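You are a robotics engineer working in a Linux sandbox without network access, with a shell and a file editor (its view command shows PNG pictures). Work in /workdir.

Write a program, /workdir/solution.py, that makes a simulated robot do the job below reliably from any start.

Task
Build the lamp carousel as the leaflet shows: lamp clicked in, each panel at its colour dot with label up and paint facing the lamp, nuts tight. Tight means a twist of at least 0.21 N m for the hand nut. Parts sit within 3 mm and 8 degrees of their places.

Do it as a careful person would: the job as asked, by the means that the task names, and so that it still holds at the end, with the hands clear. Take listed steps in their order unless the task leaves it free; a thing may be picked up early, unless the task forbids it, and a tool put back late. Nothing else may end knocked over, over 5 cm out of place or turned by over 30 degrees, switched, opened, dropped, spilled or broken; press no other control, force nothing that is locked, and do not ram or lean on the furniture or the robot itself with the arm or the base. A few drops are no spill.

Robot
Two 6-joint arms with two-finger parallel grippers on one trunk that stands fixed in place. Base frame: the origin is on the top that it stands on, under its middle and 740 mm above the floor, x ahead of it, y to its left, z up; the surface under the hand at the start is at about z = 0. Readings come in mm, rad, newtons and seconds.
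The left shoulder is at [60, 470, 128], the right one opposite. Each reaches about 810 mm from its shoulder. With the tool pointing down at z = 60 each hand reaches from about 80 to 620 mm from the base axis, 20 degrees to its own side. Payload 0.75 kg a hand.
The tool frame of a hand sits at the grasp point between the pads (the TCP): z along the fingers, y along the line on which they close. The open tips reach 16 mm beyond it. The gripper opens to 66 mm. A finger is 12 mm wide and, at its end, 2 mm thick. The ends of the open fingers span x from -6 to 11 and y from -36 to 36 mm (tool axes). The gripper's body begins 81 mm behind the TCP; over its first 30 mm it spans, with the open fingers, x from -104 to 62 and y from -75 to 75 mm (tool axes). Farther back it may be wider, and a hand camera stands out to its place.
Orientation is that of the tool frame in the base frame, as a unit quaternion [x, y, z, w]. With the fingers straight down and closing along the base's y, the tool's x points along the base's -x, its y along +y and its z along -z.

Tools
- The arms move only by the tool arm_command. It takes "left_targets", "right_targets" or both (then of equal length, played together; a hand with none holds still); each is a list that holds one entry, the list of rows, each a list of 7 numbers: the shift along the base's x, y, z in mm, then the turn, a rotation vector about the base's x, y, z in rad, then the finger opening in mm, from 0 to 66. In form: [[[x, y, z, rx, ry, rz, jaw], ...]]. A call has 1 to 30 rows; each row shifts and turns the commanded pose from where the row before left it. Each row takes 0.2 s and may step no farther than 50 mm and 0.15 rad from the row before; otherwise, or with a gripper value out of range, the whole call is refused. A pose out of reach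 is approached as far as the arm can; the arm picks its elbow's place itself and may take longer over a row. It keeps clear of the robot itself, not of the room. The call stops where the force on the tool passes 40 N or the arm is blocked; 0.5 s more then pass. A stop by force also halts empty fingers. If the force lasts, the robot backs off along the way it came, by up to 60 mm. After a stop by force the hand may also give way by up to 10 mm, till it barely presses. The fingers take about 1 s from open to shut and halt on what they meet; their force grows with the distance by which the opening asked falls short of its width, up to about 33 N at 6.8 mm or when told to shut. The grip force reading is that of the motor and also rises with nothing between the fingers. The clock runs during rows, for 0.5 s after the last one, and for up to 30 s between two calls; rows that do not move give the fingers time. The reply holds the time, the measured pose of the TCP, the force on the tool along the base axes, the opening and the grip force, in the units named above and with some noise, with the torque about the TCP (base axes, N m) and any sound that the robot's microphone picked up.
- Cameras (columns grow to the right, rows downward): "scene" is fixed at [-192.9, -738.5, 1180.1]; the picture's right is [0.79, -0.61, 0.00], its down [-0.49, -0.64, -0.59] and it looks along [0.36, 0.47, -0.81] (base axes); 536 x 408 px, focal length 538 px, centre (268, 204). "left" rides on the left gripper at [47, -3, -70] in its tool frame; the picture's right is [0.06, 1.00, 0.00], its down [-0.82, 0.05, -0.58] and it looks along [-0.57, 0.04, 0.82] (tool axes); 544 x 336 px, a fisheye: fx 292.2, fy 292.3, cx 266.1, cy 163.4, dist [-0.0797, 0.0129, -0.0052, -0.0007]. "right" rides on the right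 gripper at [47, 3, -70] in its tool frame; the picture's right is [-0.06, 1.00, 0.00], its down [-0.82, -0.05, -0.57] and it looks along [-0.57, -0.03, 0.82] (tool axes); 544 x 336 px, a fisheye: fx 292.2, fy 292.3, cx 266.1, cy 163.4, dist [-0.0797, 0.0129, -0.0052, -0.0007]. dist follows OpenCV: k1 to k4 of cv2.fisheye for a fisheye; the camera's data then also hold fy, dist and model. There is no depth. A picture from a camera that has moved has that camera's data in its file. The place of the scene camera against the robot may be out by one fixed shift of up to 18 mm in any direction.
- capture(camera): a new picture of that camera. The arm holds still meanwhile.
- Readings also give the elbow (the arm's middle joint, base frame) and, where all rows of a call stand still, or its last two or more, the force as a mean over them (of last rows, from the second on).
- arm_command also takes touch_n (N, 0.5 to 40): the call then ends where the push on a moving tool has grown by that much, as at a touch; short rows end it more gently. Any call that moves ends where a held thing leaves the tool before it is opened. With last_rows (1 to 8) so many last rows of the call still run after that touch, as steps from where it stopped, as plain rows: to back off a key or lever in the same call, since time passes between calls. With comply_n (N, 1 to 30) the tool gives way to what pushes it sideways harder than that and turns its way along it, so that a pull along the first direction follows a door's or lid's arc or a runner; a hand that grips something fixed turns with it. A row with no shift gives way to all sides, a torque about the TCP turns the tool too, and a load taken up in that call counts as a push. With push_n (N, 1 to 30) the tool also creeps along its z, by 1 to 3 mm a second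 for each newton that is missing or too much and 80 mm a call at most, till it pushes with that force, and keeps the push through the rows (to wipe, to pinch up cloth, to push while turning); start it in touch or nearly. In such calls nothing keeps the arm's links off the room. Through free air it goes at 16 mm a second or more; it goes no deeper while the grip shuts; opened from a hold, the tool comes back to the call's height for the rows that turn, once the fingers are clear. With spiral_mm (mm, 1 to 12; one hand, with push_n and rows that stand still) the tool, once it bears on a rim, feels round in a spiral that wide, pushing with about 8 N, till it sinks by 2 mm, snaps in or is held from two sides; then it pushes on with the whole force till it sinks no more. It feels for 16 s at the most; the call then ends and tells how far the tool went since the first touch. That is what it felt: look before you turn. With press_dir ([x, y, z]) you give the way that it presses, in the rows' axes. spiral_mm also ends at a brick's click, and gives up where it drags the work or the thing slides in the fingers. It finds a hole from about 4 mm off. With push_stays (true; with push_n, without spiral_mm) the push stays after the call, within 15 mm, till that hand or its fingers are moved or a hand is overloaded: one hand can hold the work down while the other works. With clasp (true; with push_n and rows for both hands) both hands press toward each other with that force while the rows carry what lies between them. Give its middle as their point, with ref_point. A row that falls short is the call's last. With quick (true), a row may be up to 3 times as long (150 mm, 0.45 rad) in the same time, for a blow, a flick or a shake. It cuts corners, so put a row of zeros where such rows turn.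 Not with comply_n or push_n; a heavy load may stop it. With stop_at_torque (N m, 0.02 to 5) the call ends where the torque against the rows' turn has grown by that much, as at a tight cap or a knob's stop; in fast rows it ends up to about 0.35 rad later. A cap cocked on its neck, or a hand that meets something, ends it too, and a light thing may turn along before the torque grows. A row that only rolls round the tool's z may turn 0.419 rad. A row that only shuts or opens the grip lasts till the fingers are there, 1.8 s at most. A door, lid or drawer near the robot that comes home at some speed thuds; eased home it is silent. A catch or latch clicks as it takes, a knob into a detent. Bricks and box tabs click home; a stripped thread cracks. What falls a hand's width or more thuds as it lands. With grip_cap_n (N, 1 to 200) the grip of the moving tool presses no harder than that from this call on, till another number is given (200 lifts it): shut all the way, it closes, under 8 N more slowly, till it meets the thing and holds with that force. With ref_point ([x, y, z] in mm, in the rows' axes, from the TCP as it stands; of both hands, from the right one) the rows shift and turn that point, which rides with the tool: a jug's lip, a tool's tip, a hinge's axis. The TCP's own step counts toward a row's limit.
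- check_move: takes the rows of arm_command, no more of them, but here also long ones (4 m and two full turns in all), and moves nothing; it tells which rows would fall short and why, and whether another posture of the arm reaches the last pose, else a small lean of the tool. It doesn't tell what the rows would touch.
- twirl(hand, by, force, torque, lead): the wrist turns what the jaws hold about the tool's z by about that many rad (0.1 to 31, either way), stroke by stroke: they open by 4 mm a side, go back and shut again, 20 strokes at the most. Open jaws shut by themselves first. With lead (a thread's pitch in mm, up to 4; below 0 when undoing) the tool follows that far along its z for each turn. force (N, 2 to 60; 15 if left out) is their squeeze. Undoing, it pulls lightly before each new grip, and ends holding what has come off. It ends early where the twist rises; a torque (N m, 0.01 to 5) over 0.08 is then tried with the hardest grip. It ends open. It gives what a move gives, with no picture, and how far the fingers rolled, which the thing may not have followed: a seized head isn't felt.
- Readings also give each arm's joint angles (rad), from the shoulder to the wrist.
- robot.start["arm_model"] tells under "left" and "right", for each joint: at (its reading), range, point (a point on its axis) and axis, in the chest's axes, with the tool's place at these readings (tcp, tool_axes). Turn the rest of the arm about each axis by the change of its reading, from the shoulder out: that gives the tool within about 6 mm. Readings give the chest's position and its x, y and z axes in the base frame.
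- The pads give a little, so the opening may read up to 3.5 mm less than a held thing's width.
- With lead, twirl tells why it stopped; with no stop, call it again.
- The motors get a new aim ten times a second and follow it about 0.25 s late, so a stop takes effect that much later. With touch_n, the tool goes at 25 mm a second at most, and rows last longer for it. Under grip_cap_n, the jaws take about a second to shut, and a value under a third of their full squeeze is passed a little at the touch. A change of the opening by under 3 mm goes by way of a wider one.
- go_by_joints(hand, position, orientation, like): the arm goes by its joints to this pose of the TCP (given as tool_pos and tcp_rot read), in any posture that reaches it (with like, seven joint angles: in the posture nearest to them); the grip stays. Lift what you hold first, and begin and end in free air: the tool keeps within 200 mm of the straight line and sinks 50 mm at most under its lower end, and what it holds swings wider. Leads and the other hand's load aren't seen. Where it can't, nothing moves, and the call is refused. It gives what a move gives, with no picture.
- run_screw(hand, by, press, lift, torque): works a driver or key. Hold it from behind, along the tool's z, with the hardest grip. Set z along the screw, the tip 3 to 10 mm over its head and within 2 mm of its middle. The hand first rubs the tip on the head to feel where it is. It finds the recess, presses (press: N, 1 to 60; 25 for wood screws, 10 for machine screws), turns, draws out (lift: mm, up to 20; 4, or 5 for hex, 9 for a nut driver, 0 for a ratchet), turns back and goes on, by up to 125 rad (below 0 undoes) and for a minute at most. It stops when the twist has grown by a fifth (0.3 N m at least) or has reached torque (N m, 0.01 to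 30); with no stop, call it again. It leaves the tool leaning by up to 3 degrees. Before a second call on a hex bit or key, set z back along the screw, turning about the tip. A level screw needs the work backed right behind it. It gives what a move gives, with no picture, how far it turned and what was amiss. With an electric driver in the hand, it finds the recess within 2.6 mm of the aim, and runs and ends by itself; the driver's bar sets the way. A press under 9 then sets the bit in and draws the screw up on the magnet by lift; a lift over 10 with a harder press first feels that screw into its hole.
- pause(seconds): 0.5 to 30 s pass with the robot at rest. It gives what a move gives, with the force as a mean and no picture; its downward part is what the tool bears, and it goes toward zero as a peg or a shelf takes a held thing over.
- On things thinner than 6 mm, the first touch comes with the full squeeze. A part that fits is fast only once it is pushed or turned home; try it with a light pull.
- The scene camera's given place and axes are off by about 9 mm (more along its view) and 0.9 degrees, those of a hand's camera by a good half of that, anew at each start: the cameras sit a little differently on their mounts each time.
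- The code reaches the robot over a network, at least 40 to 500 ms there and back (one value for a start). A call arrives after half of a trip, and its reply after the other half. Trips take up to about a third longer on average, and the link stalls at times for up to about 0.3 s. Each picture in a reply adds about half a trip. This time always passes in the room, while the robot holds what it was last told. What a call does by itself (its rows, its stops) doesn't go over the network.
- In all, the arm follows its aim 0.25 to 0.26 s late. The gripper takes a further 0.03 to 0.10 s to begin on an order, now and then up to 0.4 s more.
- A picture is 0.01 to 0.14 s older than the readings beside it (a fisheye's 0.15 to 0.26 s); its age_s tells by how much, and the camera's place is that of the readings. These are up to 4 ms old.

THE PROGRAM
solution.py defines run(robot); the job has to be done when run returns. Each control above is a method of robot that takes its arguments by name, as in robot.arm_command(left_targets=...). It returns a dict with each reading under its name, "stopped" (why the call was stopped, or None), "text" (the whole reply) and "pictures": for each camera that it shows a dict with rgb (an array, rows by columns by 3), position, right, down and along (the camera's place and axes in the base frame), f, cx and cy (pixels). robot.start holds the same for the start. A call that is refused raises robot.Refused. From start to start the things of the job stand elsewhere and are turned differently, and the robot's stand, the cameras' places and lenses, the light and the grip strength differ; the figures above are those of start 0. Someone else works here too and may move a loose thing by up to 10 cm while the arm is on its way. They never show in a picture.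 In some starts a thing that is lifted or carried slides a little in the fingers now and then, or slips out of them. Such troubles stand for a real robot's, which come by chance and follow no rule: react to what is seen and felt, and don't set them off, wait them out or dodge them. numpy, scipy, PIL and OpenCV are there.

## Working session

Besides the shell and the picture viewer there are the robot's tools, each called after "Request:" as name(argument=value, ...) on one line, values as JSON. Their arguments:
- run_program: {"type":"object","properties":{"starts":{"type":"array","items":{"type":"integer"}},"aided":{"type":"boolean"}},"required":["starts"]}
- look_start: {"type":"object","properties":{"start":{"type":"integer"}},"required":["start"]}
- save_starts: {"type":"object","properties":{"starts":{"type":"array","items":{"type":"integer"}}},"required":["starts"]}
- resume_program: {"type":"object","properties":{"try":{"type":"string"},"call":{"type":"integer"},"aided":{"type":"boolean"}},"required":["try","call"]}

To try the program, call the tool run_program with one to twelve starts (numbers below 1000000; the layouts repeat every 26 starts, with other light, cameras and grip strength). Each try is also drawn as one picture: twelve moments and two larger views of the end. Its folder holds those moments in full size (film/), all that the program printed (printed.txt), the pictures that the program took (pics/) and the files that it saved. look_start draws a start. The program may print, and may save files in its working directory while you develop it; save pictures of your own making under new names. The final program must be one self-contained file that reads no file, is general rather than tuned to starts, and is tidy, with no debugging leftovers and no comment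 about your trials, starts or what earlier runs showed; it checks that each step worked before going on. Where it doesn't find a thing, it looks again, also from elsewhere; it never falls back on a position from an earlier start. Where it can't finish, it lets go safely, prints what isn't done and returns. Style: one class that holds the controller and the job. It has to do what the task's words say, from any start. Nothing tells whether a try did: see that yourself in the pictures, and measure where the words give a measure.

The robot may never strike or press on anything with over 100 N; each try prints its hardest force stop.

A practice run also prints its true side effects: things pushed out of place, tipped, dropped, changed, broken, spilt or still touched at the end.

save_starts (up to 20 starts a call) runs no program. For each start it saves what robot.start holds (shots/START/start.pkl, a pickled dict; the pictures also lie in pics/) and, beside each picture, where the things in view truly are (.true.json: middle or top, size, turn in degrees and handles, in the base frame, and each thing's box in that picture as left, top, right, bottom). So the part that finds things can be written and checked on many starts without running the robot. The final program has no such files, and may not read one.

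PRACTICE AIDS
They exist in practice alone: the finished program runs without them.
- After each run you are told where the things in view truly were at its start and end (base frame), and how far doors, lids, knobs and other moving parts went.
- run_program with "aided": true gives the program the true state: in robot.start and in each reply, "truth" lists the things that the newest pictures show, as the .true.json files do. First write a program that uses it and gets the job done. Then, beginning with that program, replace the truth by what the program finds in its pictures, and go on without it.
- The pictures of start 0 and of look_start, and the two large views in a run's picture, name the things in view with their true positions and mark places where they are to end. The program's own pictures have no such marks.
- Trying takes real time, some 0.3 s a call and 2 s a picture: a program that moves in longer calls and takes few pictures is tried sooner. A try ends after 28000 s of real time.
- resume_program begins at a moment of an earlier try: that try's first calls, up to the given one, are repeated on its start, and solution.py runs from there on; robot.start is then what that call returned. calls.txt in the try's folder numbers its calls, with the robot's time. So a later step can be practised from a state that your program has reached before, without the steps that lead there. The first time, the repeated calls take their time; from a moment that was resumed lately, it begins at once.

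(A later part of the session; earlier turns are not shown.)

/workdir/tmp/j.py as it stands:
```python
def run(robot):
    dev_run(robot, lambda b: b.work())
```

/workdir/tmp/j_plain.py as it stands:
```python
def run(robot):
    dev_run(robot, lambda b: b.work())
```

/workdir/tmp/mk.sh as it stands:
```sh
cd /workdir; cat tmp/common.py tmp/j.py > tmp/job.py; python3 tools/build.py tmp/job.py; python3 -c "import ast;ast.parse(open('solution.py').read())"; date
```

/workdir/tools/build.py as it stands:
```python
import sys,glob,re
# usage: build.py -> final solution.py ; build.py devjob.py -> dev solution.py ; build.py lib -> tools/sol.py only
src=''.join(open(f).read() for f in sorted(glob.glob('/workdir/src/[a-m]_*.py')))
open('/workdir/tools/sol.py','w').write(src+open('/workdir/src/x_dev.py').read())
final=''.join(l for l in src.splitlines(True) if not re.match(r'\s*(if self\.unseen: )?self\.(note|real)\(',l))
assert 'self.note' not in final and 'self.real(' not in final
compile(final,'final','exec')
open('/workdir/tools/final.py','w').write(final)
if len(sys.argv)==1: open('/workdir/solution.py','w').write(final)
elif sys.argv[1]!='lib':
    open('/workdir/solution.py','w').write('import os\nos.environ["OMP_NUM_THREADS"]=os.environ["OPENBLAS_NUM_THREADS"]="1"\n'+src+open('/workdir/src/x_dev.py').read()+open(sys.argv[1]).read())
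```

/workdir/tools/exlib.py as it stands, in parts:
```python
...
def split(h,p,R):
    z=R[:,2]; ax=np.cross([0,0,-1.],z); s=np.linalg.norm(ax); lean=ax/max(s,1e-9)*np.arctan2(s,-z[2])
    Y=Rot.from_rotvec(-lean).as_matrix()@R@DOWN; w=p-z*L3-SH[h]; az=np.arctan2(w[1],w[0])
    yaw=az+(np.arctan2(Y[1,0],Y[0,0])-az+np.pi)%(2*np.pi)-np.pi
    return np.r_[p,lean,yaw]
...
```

Request:
run_program(starts=[264,265,266,267,268,269,270,271,272,273,274,301])

```text
start 264: the program ran to its end; ended at 1751 s after 987 calls; force stops 0; side effects: none; picture: runs/034_start264/film.png
truly, at the start (base frame, mm): carousel base middle [284.0, -12.0, 77.0], turned -87.0 degrees; red exposure panel middle [300.0, 245.0, 68.0], turned -85.0 degrees; yellow exposure panel middle [219.0, 300.0, 68.0], turned -85.0 degrees; blue exposure panel middle [230.0, 176.0, 68.0], turned -85.0 degrees; orange exposure panel middle [305.0, 183.0, 68.0], turned -85.0 degrees; green exposure panel middle [228.0, 239.0, 68.0], turned -85.0 degrees; purple exposure panel middle [295.0, 306.0, 68.0], turned -85.0 degrees; narrow filter tube middle [503.0, -396.0, 57.0], turned 52.0 degrees; wide filter tube middle [19.0, -104.0, 57.0], turned -175.0 degrees; filter lid middle [264.0, -416.0, 9.0], turned -137.0 degrees; spacer tube middle [343.0, -226.0, 67.0], turned -96.0 degrees; spacer tube middle [338.0, -278.0, 67.0], turned -96.0 degrees; spacer tube middle [333.0, -330.0, 67.0], turned -96.0 degrees; top ring middle [486.0, 299.0, 17.0], turned -85.0 degrees; xenon lamp middle [349.0, -175.0, 69.0], turned -96.0 degrees; hand nut middle [251.0, -165.0, 8.0], turned 15.0 degrees
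truly, at the end (base frame, mm): carousel base middle [285.0, -14.0, 77.0], turned -89.0 degrees; red exposure panel middle [326.0, -81.0, 76.0], turned -149.0 degrees; yellow exposure panel middle [363.0, -13.0, 76.0], turned -89.0 degrees; blue exposure panel middle [323.0, 54.0, 76.0], turned -28.0 degrees; orange exposure panel middle [245.0, 53.0, 76.0], turned 31.0 degrees; green exposure panel middle [208.0, -15.0, 76.0], turned 91.0 degrees; purple exposure panel middle [248.0, -83.0, 76.0], turned 151.0 degrees; wide filter tube middle [285.0, -14.0, 73.0], turned 172.0 degrees; filter lid middle [285.0, -14.0, 132.0], turned -120.0 degrees; spacer tube middle [204.0, 31.0, 77.0], turned -58.0 degrees; spacer tube middle [365.0, 34.0, 77.0], turned -20.0 degrees; top ring middle [285.0, -14.0, 141.0], turned -89.0 degrees; hand nut middle [204.0, 31.0, 152.0], turned 81.0 degrees; hand nut middle [365.0, 34.0, 152.0], turned -101.0 degrees; panel holder middle [263.0, 245.0, 12.0], turned -85.0 degrees; lamp stand middle [338.0, -255.0, 20.0], turned -95.0 degrees
Trying again: the nut isn't where it was.
The carousel is built.

start 265: the program ran to its end; ended at 2048 s after 1014 calls; force stops 0; side effects: none; picture: runs/034_start265/film.png
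truly, at the start (base frame, mm): carousel base middle [267.0, -5.0, 77.0], turned -90.0 degrees; red exposure panel middle [216.0, 214.0, 68.0], turned -111.0 degrees; yellow exposure panel middle [167.0, 299.0, 68.0], turned -111.0 degrees; blue exposure panel middle [123.0, 184.0, 68.0], turned -111.0 degrees; orange exposure panel middle [194.0, 156.0, 68.0], turned -111.0 degrees; green exposure panel middle [149.0, 240.0, 68.0], turned -111.0 degrees; purple exposure panel middle [238.0, 272.0, 68.0], turned -111.0 degrees; narrow filter tube middle [281.0, -237.0, 57.0], turned -72.0 degrees; wide filter tube middle [38.0, -105.0, 57.0], turned 124.0 degrees; filter lid middle [441.0, -241.0, 9.0], turned 1.0 degrees; spacer tube middle [361.0, -256.0, 67.0], turned -90.0 degrees; spacer tube middle [361.0, -308.0, 67.0], turned -90.0 degrees; spacer tube middle [361.0, -360.0, 67.0], turned -90.0 degrees; top ring middle [436.0, 313.0, 17.0], turned -85.0 degrees; xenon lamp middle [360.0, -204.0, 69.0], turned -90.0 degrees; hand nut middle [120.0, -131.0, 8.0], turned 179.0 degrees
truly, at the end (base frame, mm): carousel base middle [264.0, -9.0, 77.0], turned -89.0 degrees; red exposure panel middle [305.0, -75.0, 76.0], turned -148.0 degrees; yellow exposure panel middle [342.0, -7.0, 76.0], turned -89.0 degrees; blue exposure panel middle [301.0, 60.0, 76.0], turned -29.0 degrees; orange exposure panel middle [224.0, 58.0, 76.0], turned 31.0 degrees; green exposure panel middle [186.0, -10.0, 76.0], turned 91.0 degrees; purple exposure panel middle [226.0, -77.0, 76.0], turned 151.0 degrees; wide filter tube middle [264.0, -9.0, 73.0], turned 95.0 degrees; filter lid middle [264.0, -9.0, 132.0], turned -42.0 degrees; spacer tube middle [266.0, -101.0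, 77.0], turned -22.0 degrees; spacer tube middle [344.0, 39.0, 77.0], turned 3.0 degrees; spacer tube middle [182.0, 37.0, 77.0], turned -37.0 degrees; top ring middle [263.0, -9.0, 141.0], turned -89.0 degrees; hand nut middle [266.0, -102.0, 152.0], turned 122.0 degrees; hand nut middle [182.0, 36.0, 152.0], turned 2.0 degrees; hand nut middle [343.0, 39.0, 152.0], turned -40.0 degrees
The carousel is built.

start 266: the program ran to its end; ended at 2067 s after 1033 calls; force stops 0; side effects: none; picture: runs/034_start266/film.png
truly, at the start (base frame, mm): carousel base middle [237.0, 39.0, 77.0], turned -2.0 degrees; red exposure panel middle [168.0, 277.0, 68.0], turned -80.0 degrees; yellow exposure panel middle [83.0, 326.0, 68.0], turned -80.0 degrees; blue exposure panel middle [104.0, 203.0, 68.0], turned -80.0 degrees; orange exposure panel middle [179.0, 216.0, 68.0], turned -80.0 degrees; green exposure panel middle [97.0, 265.0, 68.0], turned -80.0 degrees; purple exposure panel middle [158.0, 338.0, 68.0], turned -80.0 degrees; narrow filter tube middle [395.0, -88.0, 57.0], turned 103.0 degrees; wide filter tube middle [225.0, -281.0, 57.0], turned 172.0 degrees; filter lid middle [397.0, -224.0, 9.0], turned 74.0 degrees; spacer tube middle [301.0, -186.0, 67.0], turned -88.0 degrees; spacer tube middle [302.0, -238.0, 67.0], turned -88.0 degrees; spacer tube middle [304.0, -290.0, 67.0], turned -88.0 degrees; top ring middle [415.0, 366.0, 17.0], turned -94.0 degrees; xenon lamp middle [299.0, -134.0, 69.0], turned -88.0 degrees; hand nut middle [159.0, -114.0, 8.0], turned 127.0 degrees
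truly, at the end (base frame, mm): carousel base middle [237.0, 44.0, 77.0], turned 1.0 degrees; red exposure panel middle [303.0, 85.0, 76.0], turned -59.0 degrees; yellow exposure panel middle [235.0, 122.0, 76.0], turned 1.0 degrees; blue exposure panel middle [168.0, 81.0, 76.0], turned 61.0 degrees; orange exposure panel middle [170.0, 3.0, 76.0], turned 121.0 degrees; green exposure panel middle [239.0, -34.0, 76.0], turned -179.0 degrees; purple exposure panel middle [305.0, 6.0, 76.0], turned -119.0 degrees; wide filter tube middle [236.0, 44.0, 73.0], turned -156.0 degrees; filter lid middle [237.0, 45.0, 132.0], turned 90.0 degrees; spacer tube middle [192.0, -37.0, 77.0], turned 15.0 degrees; spacer tube middle [330.0, 47.0, 77.0], turned -81.0 degrees; spacer tube middle [189.0, 124.0, 77.0], turned -99.0 degrees; top ring middle [236.0, 44.0, 141.0], turned -119.0 degrees; hand nut middle [330.0, 46.0, 152.0], turned -163.0 degrees; hand nut middle [192.0, -37.0, 152.0], turned 21.0 degrees; hand nut middle [189.0, 124.0, 152.0], turned 6.0 degrees
The carousel is built.

start 267: the program ran to its end; ended at 2118 s after 989 calls; force stops 0; side effects: none; picture: runs/034_start267/film.png
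truly, at the start (base frame, mm): carousel base middle [210.0, -27.0, 77.0], turned -92.0 degrees; red exposure panel middle [200.0, 256.0, 68.0], turned -104.0 degrees; yellow exposure panel middle [142.0, 335.0, 68.0], turned -104.0 degrees; blue exposure panel middle [112.0, 215.0, 68.0], turned -104.0 degrees; orange exposure panel middle [185.0, 196.0, 68.0], turned -104.0 degrees; green exposure panel middle [131.0, 274.0, 68.0], turned -104.0 degrees; purple exposure panel middle [216.0, 316.0, 68.0], turned -104.0 degrees; narrow filter tube middle [221.0, -192.0, 57.0], turned 15.0 degrees; wide filter tube middle [413.0, -41.0, 57.0], turned 135.0 degrees; filter lid middle [462.0, -350.0, 9.0], turned 148.0 degrees; spacer tube middle [370.0, -229.0, 67.0], turned -90.0 degrees; spacer tube middle [370.0, -281.0, 67.0], turned -90.0 degrees; spacer tube middle [370.0, -333.0, 67.0], turned -90.0 degrees; top ring middle [404.0, 282.0, 17.0], turned -94.0 degrees; xenon lamp middle [370.0, -177.0, 69.0], turned -90.0 degrees; hand nut middle [293.0, -255.0, 8.0], turned -115.0 degrees
truly, at the end (base frame, mm): carousel base middle [207.0, -35.0, 77.0], turned -89.0 degrees; red exposure panel middle [247.0, -102.0, 76.0], turned -149.0 degrees; blue exposure panel middle [245.0, 34.0, 76.0], turned -29.0 degrees; orange exposure panel middle [167.0, 32.0, 76.0], turned 31.0 degrees; green exposure panel middle [129.0, -36.0, 76.0], turned 91.0 degrees; purple exposure panel middle [168.0, -103.0, 76.0], turned 151.0 degrees; wide filter tube middle [207.0, -35.0, 73.0], turned 166.0 degrees; filter lid middle [207.0, -35.0, 132.0], turned -122.0 degrees; spacer tube middle [208.0, -127.0, 77.0], turned -24.0 degrees; spacer tube middle [126.0, 11.0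, 77.0], turned -40.0 degrees; spacer tube middle [287.0, 13.0, 77.0], turned -11.0 degrees; top ring middle [207.0, -35.0, 141.0], turned -89.0 degrees; hand nut middle [287.0, 13.0, 152.0], turned -117.0 degrees; hand nut middle [208.0, -128.0, 152.0], turned -118.0 degrees; hand nut middle [126.0, 11.0, 152.0], turned -133.0 degrees; panel holder middle [166.0, 268.0, 12.0], turned -104.0 degrees
The carousel is built.

start 268: the program ran to its end; ended at 2065 s after 971 calls; force stops 0; side effects: none; picture: runs/034_start268/film.png
truly, at the start (base frame, mm): carousel base middle [261.0, -25.0, 77.0], turned 0.0 degrees; red exposure panel middle [267.0, 302.0, 68.0], turned -71.0 degrees; yellow exposure panel middle [175.0, 336.0, 68.0], turned -71.0 degrees; blue exposure panel middle [215.0, 219.0, 68.0], turned -71.0 degrees; orange exposure panel middle [287.0, 243.0, 68.0], turned -71.0 degrees; green exposure panel middle [199.0, 279.0, 68.0], turned -71.0 degrees; purple exposure panel middle [247.0, 361.0, 68.0], turned -71.0 degrees; narrow filter tube middle [452.0, 55.0, 57.0], turned 78.0 degrees; wide filter tube middle [55.0, -111.0, 57.0], turned 53.0 degrees; filter lid middle [442.0, -104.0, 9.0], turned 51.0 degrees; spacer tube middle [365.0, -272.0, 67.0], turned -104.0 degrees; spacer tube middle [353.0, -322.0, 67.0], turned -104.0 degrees; spacer tube middle [340.0, -373.0, 67.0], turned -104.0 degrees; top ring middle [485.0, 308.0, 17.0], turned -83.0 degrees; xenon lamp middle [378.0, -221.0, 69.0], turned -104.0 degrees; hand nut middle [126.0, -199.0, 8.0], turned -13.0 degrees
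truly, at the end (base frame, mm): carousel base middle [262.0, -31.0, 77.0], turned -3.0 degrees; red exposure panel middle [331.0, 5.0, 76.0], turned -63.0 degrees; yellow exposure panel middle [265.0, 47.0, 76.0], turned -3.0 degrees; blue exposure panel middle [196.0, 12.0, 76.0], turned 57.0 degrees; orange exposure panel middle [192.0, -65.0, 76.0], turned 117.0 degrees; green exposure panel middle [258.0, -108.0, 76.0], turned 177.0 degrees; purple exposure panel middle [327.0, -73.0, 76.0], turned -122.0 degrees; wide filter tube middle [262.0, -31.0, 73.0], turned 19.0 degrees; filter lid middle [262.0, -30.0, 132.0], turned 48.0 degrees; spacer tube middle [211.0, -108.0, 77.0], turned -80.0 degrees; spacer tube middle [355.0, -35.0, 77.0], turned -64.0 degrees; spacer tube middle [220.0, 53.0, 77.0], turned -71.0 degrees; top ring middle [262.0, -31.0, 141.0], turned -123.0 degrees; hand nut middle [219.0, 52.0, 152.0], turned 27.0 degrees; hand nut middle [354.0, -36.0, 152.0], turned 174.0 degrees; hand nut middle [211.0, -109.0, 152.0], turned 124.0 degrees
The carousel is built.

start 269: the program ran to its end; ended at 1956 s after 987 calls; force stops 0; side effects: none; picture: runs/034_start269/film.png
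truly, at the start (base frame, mm): carousel base middle [254.0, -12.0, 77.0], turned -88.0 degrees; red exposure panel middle [189.0, 237.0, 68.0], turned -106.0 degrees; yellow exposure panel middle [133.0, 318.0, 68.0], turned -106.0 degrees; blue exposure panel middle [99.0, 198.0, 68.0], turned -106.0 degrees; orange exposure panel middle [172.0, 178.0, 68.0], turned -106.0 degrees; green exposure panel middle [120.0, 257.0, 68.0], turned -106.0 degrees; purple exposure panel middle [206.0, 297.0, 68.0], turned -106.0 degrees; narrow filter tube middle [409.0, 115.0, 57.0], turned 67.0 degrees; wide filter tube middle [375.0, -427.0, 57.0], turned -77.0 degrees; filter lid middle [86.0, -262.0, 9.0], turned 36.0 degrees; spacer tube middle [398.0, -241.0, 67.0], turned -64.0 degrees; spacer tube middle [420.0, -288.0, 67.0], turned -64.0 degrees; spacer tube middle [443.0, -335.0, 67.0], turned -64.0 degrees; top ring middle [448.0, 298.0, 17.0], turned -90.0 degrees; xenon lamp middle [375.0, -194.0, 69.0], turned -64.0 degrees; hand nut middle [233.0, -197.0, 8.0], turned -114.0 degrees
truly, at the end (base frame, mm): carousel base middle [254.0, -18.0, 77.0], turned -88.0 degrees; red exposure panel middle [296.0, -84.0, 76.0], turned -148.0 degrees; yellow exposure panel middle [332.0, -15.0, 76.0], turned -88.0 degrees; blue exposure panel middle [290.0, 51.0, 76.0], turned -28.0 degrees; orange exposure panel middle [212.0, 48.0, 76.0], turned 32.0 degrees; green exposure panel middle [176.0, -20.0, 76.0], turned 92.0 degrees; purple exposure panel middle [218.0, -87.0, 76.0], turned 152.0 degrees; wide filter tube middle [254.0, -17.0, 73.0], turned -16.0 degrees; filter lid middle [254.0, -17.0, 132.0], turned 8.0 degrees; spacer tube middle [258.0, -110.0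, 77.0], turned -111.0 degrees; spacer tube middle [172.0, 26.0, 77.0], turned -14.0 degrees; spacer tube middle [333.0, 32.0, 77.0], turned -23.0 degrees; top ring middle [254.0, -17.0, 141.0], turned -88.0 degrees; hand nut middle [257.0, -111.0, 152.0], turned -54.0 degrees; hand nut middle [333.0, 32.0, 152.0], turned 55.0 degrees; hand nut middle [172.0, 26.0, 152.0], turned 52.0 degrees
The carousel is built.

start 270: the program ran to its end; ended at 1745 s after 960 calls; force stops 0; side effects: none; picture: runs/034_start270/film.png
truly, at the start (base frame, mm): carousel base middle [285.0, 0.0, 77.0], turned -90.0 degrees; red exposure panel middle [210.0, 282.0, 68.0], turned -68.0 degrees; yellow exposure panel middle [116.0, 311.0, 68.0], turned -68.0 degrees; blue exposure panel middle [163.0, 196.0, 68.0], turned -68.0 degrees; orange exposure panel middle [233.0, 224.0, 68.0], turned -68.0 degrees; green exposure panel middle [143.0, 255.0, 68.0], turned -68.0 degrees; purple exposure panel middle [186.0, 339.0, 68.0], turned -68.0 degrees; narrow filter tube middle [458.0, -107.0, 57.0], turned -32.0 degrees; wide filter tube middle [278.0, -231.0, 57.0], turned 157.0 degrees; filter lid middle [297.0, -370.0, 9.0], turned -53.0 degrees; spacer tube middle [423.0, -257.0, 67.0], turned -111.0 degrees; spacer tube middle [404.0, -306.0, 67.0], turned -111.0 degrees; spacer tube middle [386.0, -354.0, 67.0], turned -111.0 degrees; top ring middle [435.0, 284.0, 17.0], turned -89.0 degrees; xenon lamp middle [441.0, -208.0, 69.0], turned -111.0 degrees; hand nut middle [257.0, -156.0, 8.0], turned -57.0 degrees
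truly, at the end (base frame, mm): carousel base middle [284.0, -1.0, 77.0], turned -93.0 degrees; red exposure panel middle [319.0, -71.0, 76.0], turned -152.0 degrees; yellow exposure panel middle [361.0, -5.0, 76.0], turned -92.0 degrees; blue exposure panel middle [326.0, 65.0, 76.0], turned -32.0 degrees; orange exposure panel middle [249.0, 68.0, 76.0], turned 27.0 degrees; green exposure panel middle [206.0, 2.0, 76.0], turned 87.0 degrees; purple exposure panel middle [241.0, -66.0, 76.0], turned 147.0 degrees; wide filter tube middle [283.0, -1.0, 73.0], turned 169.0 degrees; filter lid middle [284.0, 0.0, 132.0], turned -71.0 degrees; spacer tube middle [206.0, 50.0, 77.0], turned -61.0 degrees; spacer tube middle [367.0, 42.0, 77.0], turned -23.0 degrees; spacer tube middle [279.0, -94.0, 77.0], turned -138.0 degrees; top ring middle [283.0, -1.0, 141.0], turned -93.0 degrees; hand nut middle [279.0, -94.0, 152.0], turned 31.0 degrees; hand nut middle [366.0, 41.0, 152.0], turned 152.0 degrees; hand nut middle [206.0, 49.0, 152.0], turned -134.0 degrees
The carousel is built.

start 271: the program ran to its end; ended at 1741 s after 996 calls; force stops 0; side effects: none; picture: runs/034_start271/film.png
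truly, at the start (base frame, mm): carousel base middle [215.0, 34.0, 77.0], turned -90.0 degrees; red exposure panel middle [226.0, 272.0, 68.0], turned -96.0 degrees; yellow exposure panel middle [157.0, 342.0, 68.0], turned -96.0 degrees; blue exposure panel middle [144.0, 218.0, 68.0], turned -96.0 degrees; orange exposure panel middle [220.0, 210.0, 68.0], turned -96.0 degrees; green exposure panel middle [154.0, 280.0, 68.0], turned -96.0 degrees; purple exposure panel middle [232.0, 334.0, 68.0], turned -96.0 degrees; narrow filter tube middle [410.0, -396.0, 57.0], turned 149.0 degrees; wide filter tube middle [65.0, -229.0, 57.0], turned -25.0 degrees; filter lid middle [301.0, -424.0, 9.0], turned 19.0 degrees; spacer tube middle [285.0, -190.0, 67.0], turned -75.0 degrees; spacer tube middle [299.0, -240.0, 67.0], turned -75.0 degrees; spacer tube middle [312.0, -290.0, 67.0], turned -75.0 degrees; top ring middle [418.0, 351.0, 17.0], turned -91.0 degrees; xenon lamp middle [272.0, -140.0, 69.0], turned -75.0 degrees; hand nut middle [167.0, -172.0, 8.0], turned 178.0 degrees
truly, at the end (base frame, mm): carousel base middle [213.0, 35.0, 77.0], turned -92.0 degrees; red exposure panel middle [250.0, -33.0, 76.0], turned -152.0 degrees; yellow exposure panel middle [291.0, 33.0, 76.0], turned -92.0 degrees; blue exposure panel middle [253.0, 102.0, 76.0], turned -32.0 degrees; orange exposure panel middle [176.0, 104.0, 76.0], turned 28.0 degrees; green exposure panel middle [135.0, 38.0, 76.0], turned 88.0 degrees; purple exposure panel middle [172.0, -31.0, 76.0], turned 148.0 degrees; wide filter tube middle [213.0, 36.0, 73.0], turned -40.0 degrees; filter lid middle [213.0, 36.0, 132.0], turned 123.0 degrees; spacer tube middle [210.0, -57.0, 77.0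], turned -26.0 degrees; spacer tube middle [134.0, 85.0, 77.0], turned -42.0 degrees; spacer tube middle [295.0, 80.0, 77.0], turned -45.0 degrees; top ring middle [213.0, 36.0, 141.0], turned -91.0 degrees; hand nut middle [210.0, -58.0, 152.0], turned 177.0 degrees; hand nut middle [295.0, 79.0, 152.0], turned 70.0 degrees; hand nut middle [134.0, 84.0, 152.0], turned -25.0 degrees
The carousel is built.

start 272: the program ran to its end; ended at 2205 s after 1004 calls; force stops 0; side effects: none; picture: runs/034_start272/film.png
truly, at the start (base frame, mm): carousel base middle [285.0, 0.0, 77.0], turned -90.0 degrees; red exposure panel middle [266.0, 246.0, 68.0], turned -98.0 degrees; yellow exposure panel middle [200.0, 319.0, 68.0], turned -98.0 degrees; blue exposure panel middle [182.0, 196.0, 68.0], turned -98.0 degrees; orange exposure panel middle [257.0, 185.0, 68.0], turned -98.0 degrees; green exposure panel middle [195.0, 257.0, 68.0], turned -98.0 degrees; purple exposure panel middle [275.0, 307.0, 68.0], turned -98.0 degrees; narrow filter tube middle [194.0, -384.0, 57.0], turned 154.0 degrees; wide filter tube middle [428.0, -340.0, 57.0], turned -15.0 degrees; filter lid middle [447.0, -57.0, 9.0], turned 132.0 degrees; spacer tube middle [335.0, -210.0, 67.0], turned -82.0 degrees; spacer tube middle [342.0, -261.0, 67.0], turned -82.0 degrees; spacer tube middle [349.0, -313.0, 67.0], turned -82.0 degrees; top ring middle [505.0, 280.0, 17.0], turned -103.0 degrees; xenon lamp middle [328.0, -158.0, 69.0], turned -82.0 degrees; hand nut middle [201.0, -196.0, 8.0], turned -120.0 degrees
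truly, at the end (base frame, mm): carousel base middle [281.0, 1.0, 77.0], turned -93.0 degrees; red exposure panel middle [317.0, -68.0, 76.0], turned -153.0 degrees; yellow exposure panel middle [359.0, -2.0, 76.0], turned -93.0 degrees; blue exposure panel middle [323.0, 67.0, 76.0], turned -33.0 degrees; orange exposure panel middle [245.0, 70.0, 76.0], turned 27.0 degrees; green exposure panel middle [203.0, 4.0, 76.0], turned 87.0 degrees; purple exposure panel middle [239.0, -64.0, 76.0], turned 147.0 degrees; wide filter tube middle [281.0, 2.0, 73.0], turned 27.0 degrees; filter lid middle [281.0, 1.0, 132.0], turned 129.0 degrees; spacer tube middle [277.0, -91.0, 77.0], turned -50.0 degrees; spacer tube middle [203.0, 52.0, 77.0], turned -46.0 degrees; spacer tube middle [364.0, 44.0, 77.0], turned -49.0 degrees; top ring middle [281.0, 2.0, 141.0], turned -92.0 degrees; hand nut middle [364.0, 44.0, 152.0], turned -43.0 degrees; hand nut middle [203.0, 52.0, 152.0], turned 32.0 degrees; hand nut middle [277.0, -92.0, 152.0], turned 165.0 degrees
Trying again: the nut isn't where it was.
The carousel is built.

start 273: the program ran to its end; ended at 1859 s after 964 calls; force stops 0; side effects: none; picture: runs/034_start273/film.png
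truly, at the start (base frame, mm): carousel base middle [284.0, 42.0, 77.0], turned -88.0 degrees; red exposure panel middle [199.0, 315.0, 68.0], turned -65.0 degrees; yellow exposure panel middle [104.0, 339.0, 68.0], turned -65.0 degrees; blue exposure panel middle [157.0, 227.0, 68.0], turned -65.0 degrees; orange exposure panel middle [225.0, 259.0, 68.0], turned -65.0 degrees; green exposure panel middle [134.0, 285.0, 68.0], turned -65.0 degrees; purple exposure panel middle [172.0, 371.0, 68.0], turned -65.0 degrees; narrow filter tube middle [273.0, -315.0, 57.0], turned 42.0 degrees; wide filter tube middle [446.0, -17.0, 57.0], turned -163.0 degrees; filter lid middle [318.0, -388.0, 9.0], turned -50.0 degrees; spacer tube middle [434.0, -170.0, 67.0], turned -104.0 degrees; spacer tube middle [421.0, -220.0, 67.0], turned -104.0 degrees; spacer tube middle [408.0, -271.0, 67.0], turned -104.0 degrees; top ring middle [425.0, 336.0, 17.0], turned -94.0 degrees; xenon lamp middle [447.0, -120.0, 69.0], turned -104.0 degrees; hand nut middle [82.0, -77.0, 8.0], turned 93.0 degrees
truly, at the end (base frame, mm): carousel base middle [275.0, 49.0, 77.0], turned -88.0 degrees; red exposure panel middle [316.0, -17.0, 76.0], turned -148.0 degrees; blue exposure panel middle [312.0, 118.0, 76.0], turned -28.0 degrees; orange exposure panel middle [234.0, 115.0, 76.0], turned 31.0 degrees; green exposure panel middle [197.0, 47.0, 76.0], turned 91.0 degrees; purple exposure panel middle [238.0, -19.0, 76.0], turned 152.0 degrees; wide filter tube middle [275.0, 49.0, 73.0], turned -175.0 degrees; filter lid middle [275.0, 49.0, 132.0], turned -3.0 degrees; spacer tube middle [355.0, 98.0, 77.0], turned -100.0 degrees; spacer tube middle [193.0, 94.0, 77.0], turned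 -34.0 degrees; top ring middle [275.0, 49.0, 141.0], turned -88.0 degrees; hand nut middle [193.0, 94.0, 152.0], turned 77.0 degrees; hand nut middle [354.0, 98.0, 152.0], turned -142.0 degrees; panel holder middle [165.0, 306.0, 12.0], turned -65.0 degrees; ring rest middle [426.0, 336.0, 7.0], turned -49.0 degrees; lamp stand middle [425.0, -197.0, 20.0], turned -104.0 degrees
The carousel is built.

start 274: the program ran to its end; ended at 1813 s after 872 calls; force stops 0; side effects: none; picture: runs/034_start274/film.png
truly, at the start (base frame, mm): carousel base middle [287.0, -61.0, 77.0], turned -86.0 degrees; red exposure panel middle [213.0, 221.0, 68.0], turned -60.0 degrees; yellow exposure panel middle [116.0, 237.0, 68.0], turned -60.0 degrees; blue exposure panel middle [177.0, 130.0, 68.0], turned -60.0 degrees; orange exposure panel middle [244.0, 167.0, 68.0], turned -60.0 degrees; green exposure panel middle [150.0, 186.0, 68.0], turned -60.0 degrees; purple exposure panel middle [182.0, 275.0, 68.0], turned -60.0 degrees; narrow filter tube middle [259.0, -503.0, 57.0], turned -62.0 degrees; wide filter tube middle [471.0, -444.0, 57.0], turned -123.0 degrees; filter lid middle [179.0, -298.0, 9.0], turned -10.0 degrees; spacer tube middle [387.0, -271.0, 67.0], turned -86.0 degrees; spacer tube middle [391.0, -323.0, 67.0], turned -86.0 degrees; spacer tube middle [395.0, -375.0, 67.0], turned -86.0 degrees; top ring middle [439.0, 222.0, 17.0], turned -80.0 degrees; xenon lamp middle [384.0, -219.0, 69.0], turned -86.0 degrees; hand nut middle [102.0, -166.0, 8.0], turned -23.0 degrees
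truly, at the end (base frame, mm): carousel base middle [288.0, -72.0, 77.0], turned -88.0 degrees; red exposure panel middle [329.0, -139.0, 76.0], turned -148.0 degrees; yellow exposure panel middle [366.0, -70.0, 76.0], turned -88.0 degrees; blue exposure panel middle [325.0, -3.0, 76.0], turned -28.0 degrees; orange exposure panel middle [248.0, -5.0, 76.0], turned 32.0 degrees; green exposure panel middle [210.0, -75.0, 76.0], turned 92.0 degrees; purple exposure panel middle [251.0, -141.0, 76.0], turned 152.0 degrees; wide filter tube middle [288.0, -72.0, 73.0], turned -61.0 degrees; filter lid middle [288.0, -71.0, 132.0], turned -25.0 degrees; spacer tube middle [291.0, -165.0, 77.0], turned -24.0 degrees; spacer tube middle [368.0, -23.0, 77.0], turned 3.0 degrees; spacer tube middle [206.0, -27.0, 77.0], turned -33.0 degrees; top ring middle [288.0, -72.0, 141.0], turned -88.0 degrees; hand nut middle [367.0, -23.0, 152.0], turned -80.0 degrees; hand nut middle [206.0, -28.0, 152.0], turned -68.0 degrees; hand nut middle [291.0, -165.0, 152.0], turned -42.0 degrees
The carousel is built.

start 301: the program ran to its end; ended at 1772 s after 1012 calls; force stops 0; side effects: none; picture: runs/034_start301/film.png
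truly, at the start (base frame, mm): carousel base middle [346.0, -65.0, 77.0], turned 172.0 degrees; red exposure panel middle [295.0, 198.0, 68.0], turned -96.0 degrees; yellow exposure panel middle [226.0, 267.0, 68.0], turned -96.0 degrees; blue exposure panel middle [213.0, 144.0, 68.0], turned -96.0 degrees; orange exposure panel middle [289.0, 136.0, 68.0], turned -96.0 degrees; green exposure panel middle [223.0, 205.0, 68.0], turned -96.0 degrees; purple exposure panel middle [301.0, 260.0, 68.0], turned -96.0 degrees; narrow filter tube middle [221.0, -449.0, 57.0], turned -77.0 degrees; wide filter tube middle [248.0, -379.0, 57.0], turned 96.0 degrees; filter lid middle [444.0, -342.0, 9.0], turned 32.0 degrees; spacer tube middle [335.0, -332.0, 67.0], turned -76.0 degrees; spacer tube middle [347.0, -382.0, 67.0], turned -76.0 degrees; spacer tube middle [360.0, -433.0, 67.0], turned -76.0 degrees; top ring middle [496.0, 228.0, 17.0], turned -95.0 degrees; xenon lamp middle [323.0, -281.0, 69.0], turned -76.0 degrees; hand nut middle [258.0, -234.0, 8.0], turned 83.0 degrees
truly, at the end (base frame, mm): carousel base middle [346.0, -60.0, 77.0], turned 179.0 degrees; red exposure panel middle [277.0, -97.0, 76.0], turned 119.0 degrees; yellow exposure panel middle [344.0, -138.0, 76.0], turned 179.0 degrees; blue exposure panel middle [413.0, -99.0, 76.0], turned -121.0 degrees; orange exposure panel middle [414.0, -22.0, 76.0], turned -61.0 degrees; green exposure panel middle [346.0, 19.0, 76.0], turned -1.0 degrees; purple exposure panel middle [279.0, -20.0, 76.0], turned 59.0 degrees; wide filter tube middle [345.0, -60.0, 73.0], turned 125.0 degrees; spacer tube middle [394.0, 20.0, 77.0], turned 85.0 degrees; spacer tube middle [391.0, -141.0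, 77.0], turned -76.0 degrees; spacer tube middle [253.0, -58.0, 77.0], turned 13.0 degrees; top ring middle [345.0, -60.0, 141.0], turned 179.0 degrees; hand nut middle [393.0, 20.0, 152.0], turned -176.0 degrees; hand nut middle [391.0, -141.0, 152.0], turned -58.0 degrees; hand nut middle [253.0, -58.0, 152.0], turned 109.0 degrees; lamp stand middle [335.0, -359.0, 20.0], turned -76.0 degrees
The carousel is built.
```

```bash
cd /workdir && cp solution.py bak/final_034.py && ls runs/034_start264 runs/034_start264/film; du -sh runs/034_start264; ls runs/034_start264/pics | tail -n 6; cat runs/034_start264/printed.txt; tail -n 3 runs/034_start264/calls.txt | cut -c1-300
```

```text
runs/034_start264:
calls.txt
film
film.png
pics
printed.txt
solution.py

runs/034_start264/film:
00_0s.png
01_58s.png
02_102s.png
03_170s.png
04_269s.png
05_427s.png
06_599s.png
07_825s.png
08_1016s.png
09_1255s.png
10_1469s.png
11_1751s.png
68M	runs/034_start264
984_right.json
984_right.png
990_right.json
990_right.png
999_right.json
999_right.png
Trying again: the nut isn't where it was.
The carousel is built.
985 1742.3 s capture
986 1747.9 s arm_command
987 1750.9 s arm_command
```

View /workdir/runs/034_start264/film.png

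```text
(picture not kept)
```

```bash
cd /workdir && cat > tmp/last.py <<'EOF'
import sys,glob,cv2,numpy as np
rows=[]
for r in sys.argv[1:]:
    fs=sorted(glob.glob(f'runs/{r}/pics/*.png'),key=lambda f:int(f.split('/')[-1].split('_')[0]))
    fs=[f for f in fs if 'scene' not in f][-6:]
    ims=[]
    for f in fs:
        im=cv2.rotate(cv2.imread(f),cv2.ROTATE_180)[:,110:440].copy(); cv2.putText(im,r[-3:]+' '+f.split('/')[-1],(4,14),0,0.45,(0,255,255),1); ims.append(im)
    rows.append(np.hstack(ims))
cv2.imwrite('tmp/m.png',np.vstack(rows))
EOF
python3 tmp/last.py 034_start264 034_start267 034_start273 034_start301
```

```text
(no output)
```

View /workdir/tmp/m.png

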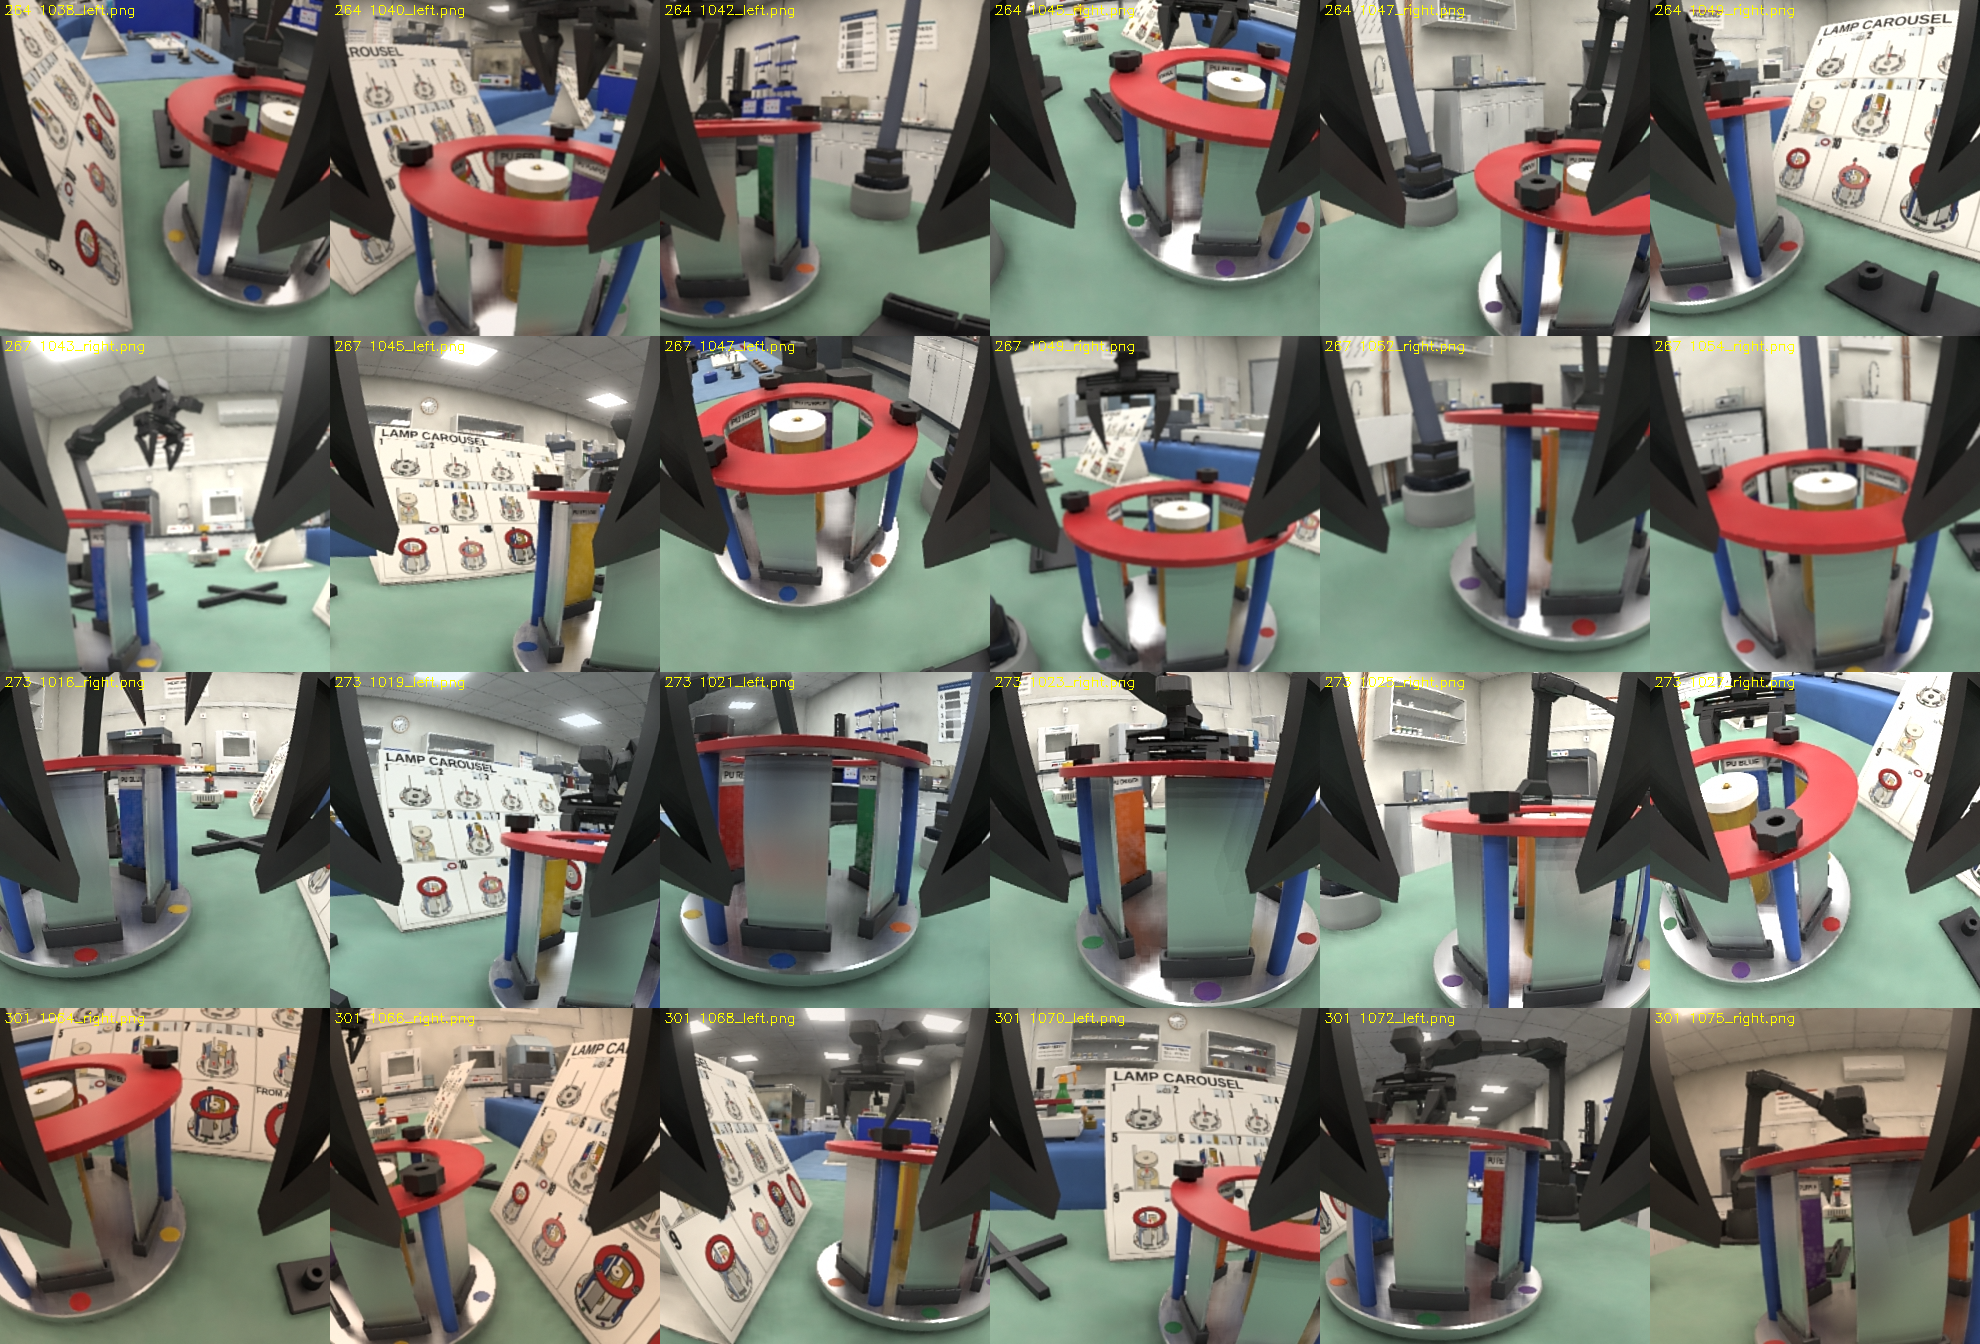

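```bash
cd /workdir && cat > tools/judge.py <<'EOF'
import sys,numpy as np
# line: start | base x y yaw | r y b o g p (x y yaw or -) | centre parts x y ... | rod parts x y ...
OFF=dict(zip('rybogp',(-60,0,60,120,180,-120)))
for l in sys.stdin:
    if not l.strip(): continue
    s,b,p,c,r=[x.strip() for x in l.split('|')]; b=np.array(b.split(),float); w=lambda a:(a+180)%360-180
    at=lambda R,a:b[:2]+R*np.array([np.cos(np.radians(b[2]+90+a)),np.sin(np.radians(b[2]+90+a))])
    P=[(np.hypot(*(np.array(v.split(),float)[:2]-at(78,OFF[k]))),abs(w(float(v.split()[2])-b[2]-OFF[k]))) for k,v in zip('rybogp',p.split(',')) if v.strip()!='-']
    C=np.array(c.split(),float).reshape(-1,2); R=np.array(r.split(),float).reshape(-1,2)
    print(s,'panels',len(P),'max %.1f mm %.0f deg'%tuple(np.max(P,0)),'| centre %.1f'%np.hypot(*(C-b[:2]).T).max(),'| rods',len(R),'%.1f'%max(min(np.hypot(*(x-at(93,a))) for a in(30,150,270)) for x in R))
EOF
python3 tools/judge.py <<'EOF'
264|285 -14 -89|326 -81 -149,363 -13 -89,323 54 -28,245 53 31,208 -15 91,248 -83 151|285 -14 285 -14 285 -14|204 31 365 34 204 31 365 34
265|264 -9 -89|305 -75 -148,342 -7 -89,301 60 -29,224 58 31,186 -10 91,226 -77 151|264 -9 264 -9 263 -9|266 -101 344 39 182 37 266 -102 182 36 343 39
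266|237 44 1|303 85 -59,235 122 1,168 81 61,170 3 121,239 -34 -179,305 6 -119|236 44 237 45 236 44|192 -37 330 47 189 124 330 46 192 -37 189 124
267|207 -35 -89|247 -102 -149,-,245 34 -29,167 32 31,129 -36 91,168 -103 151|207 -35 207 -35 207 -35|208 -127 126 11 287 13 287 13 208 -128 126 11
268|262 -31 -3|331 5 -63,265 47 -3,196 12 57,192 -65 117,258 -108 177,327 -73 -122|262 -31 262 -30 262 -31|211 -108 355 -35 220 53 219 52 354 -36 211 -109
269|254 -18 -88|296 -84 -148,332 -15 -88,290 51 -28,212 48 32,176 -20 92,218 -87 152|254 -17 254 -17 254 -17|258 -110 172 26 333 32 257 -111 333 32 172 26
270|284 -1 -93|319 -71 -152,361 -5 -92,326 65 -32,249 68 27,206 2 87,241 -66 147|283 -1 284 0 283 -1|206 50 367 42 279 -94 279 -94 366 41 206 49
271|213 35 -92|250 -33 -152,291 33 -92,253 102 -32,176 104 28,135 38 88,172 -31 148|213 36 213 36 213 36|210 -57 134 85 295 80 210 -58 295 79 134 84
272|281 1 -93|317 -68 -153,359 -2 -93,323 67 -33,245 70 27,203 4 87,239 -64 147|281 2 281 1 281 2|277 -91 203 52 364 44 364 44 203 52 277 -92
273|275 49 -88|316 -17 -148,-,312 118 -28,234 115 31,197 47 91,238 -19 152|275 49 275 49 275 49|355 98 193 94 193 94 354 98
274|288 -72 -88|329 -139 -148,366 -70 -88,325 -3 -28,248 -5 32,210 -75 92,251 -141 152|288 -72 288 -71 288 -72|291 -165 368 -23 206 -27 367 -23 206 -28 291 -165
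301|346 -60 179|277 -97 119,344 -138 179,413 -99 -121,414 -22 -61,346 19 -1,279 -20 59|345 -60 345 -60|394 20 391 -141 253 -58 393 20 391 -141 253 -58
EOF
ls runs/034_start264/pics | wc -l; grep -v "arm_command\|capture" runs/034_start264/calls.txt | head; cp tmp/j_plain.py tmp/j.py && bash tmp/mk.sh
```

```text
264 panels 6 max 1.1 mm 1 deg | centre 0.0 | rods 4 0.4
265 panels 6 max 1.2 mm 1 deg | centre 1.0 | rods 6 1.1
266 panels 6 max 1.2 mm 0 deg | centre 1.0 | rods 6 1.4
267 panels 5 max 1.2 mm 0 deg | centre 0.0 | rods 6 1.2
268 panels 6 max 1.5 mm 1 deg | centre 1.0 | rods 6 1.2
269 panels 6 max 0.7 mm 0 deg | centre 1.0 | rods 6 1.2
270 panels 6 max 1.1 mm 1 deg | centre 1.0 | rods 6 0.9
271 panels 6 max 1.6 mm 0 deg | centre 1.0 | rods 6 1.3
272 panels 6 max 1.1 mm 0 deg | centre 1.0 | rods 6 1.2
273 panels 5 max 0.9 mm 1 deg | centre 0.0 | rods 4 1.3
274 panels 6 max 1.6 mm 0 deg | centre 1.0 | rods 6 1.3
301 panels 6 max 1.7 mm 0 deg | centre 1.0 | rods 6 0.9
542
1 0.9 s go_by_joints
3 5.5 s go_by_joints
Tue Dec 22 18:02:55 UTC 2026
```

```bash
cd /workdir && ls && wc -l solution.py bak/final_034.py && df -h . | tail -1 && ls runs | tail -30
```

```text
bak
pics
runs
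shots
solution.py
src
start0
tmp
tools
  2672 solution.py
  2499 bak/final_034.py
  5171 total
/dev/vda        252G   55G   27G  68% /
032_start248
032_start249
032_start250
032_start251
032_start252
032_start253
033_start254
033_start255
033_start256
033_start257
033_start258
033_start259
033_start260
033_start261
033_start262
033_start263
033_start275
033_start278
034_start264
034_start265
034_start266
034_start267
034_start268
034_start269
034_start270
034_start271
034_start272
034_start273
034_start274
034_start301
```

```bash
cd /workdir && python3 tools/build.py && python3 tools/lint.py; cmp solution.py bak/final_034.py && echo SAME; wc -l solution.py; cat tools/judge.py | head -80
```

```text
undefined set()
2499 lines; >140: 0 >130: 0 >120: 0
SAME
2499 solution.py
import sys,numpy as np
# line: start | base x y yaw | r y b o g p (x y yaw or -) | centre parts x y ... | rod parts x y ...
OFF=dict(zip('rybogp',(-60,0,60,120,180,-120)))
for l in sys.stdin:
    if not l.strip(): continue
    s,b,p,c,r=[x.strip() for x in l.split('|')]; b=np.array(b.split(),float); w=lambda a:(a+180)%360-180
    at=lambda R,a:b[:2]+R*np.array([np.cos(np.radians(b[2]+90+a)),np.sin(np.radians(b[2]+90+a))])
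    P=[(np.hypot(*(np.array(v.split(),float)[:2]-at(78,OFF[k]))),abs(w(float(v.split()[2])-b[2]-OFF[k]))) for k,v in zip('rybogp',p.split(',')) if v.strip()!='-']
    C=np.array(c.split(),float).reshape(-1,2); R=np.array(r.split(),float).reshape(-1,2)
    print(s,'panels',len(P),'max %.1f mm %.0f deg'%tuple(np.max(P,0)),'| centre %.1f'%np.hypot(*(C-b[:2]).T).max(),'| rods',len(R),'%.1f'%max(min(np.hypot(*(x-at(93,a))) for a in(30,150,270)) for x in R))
```

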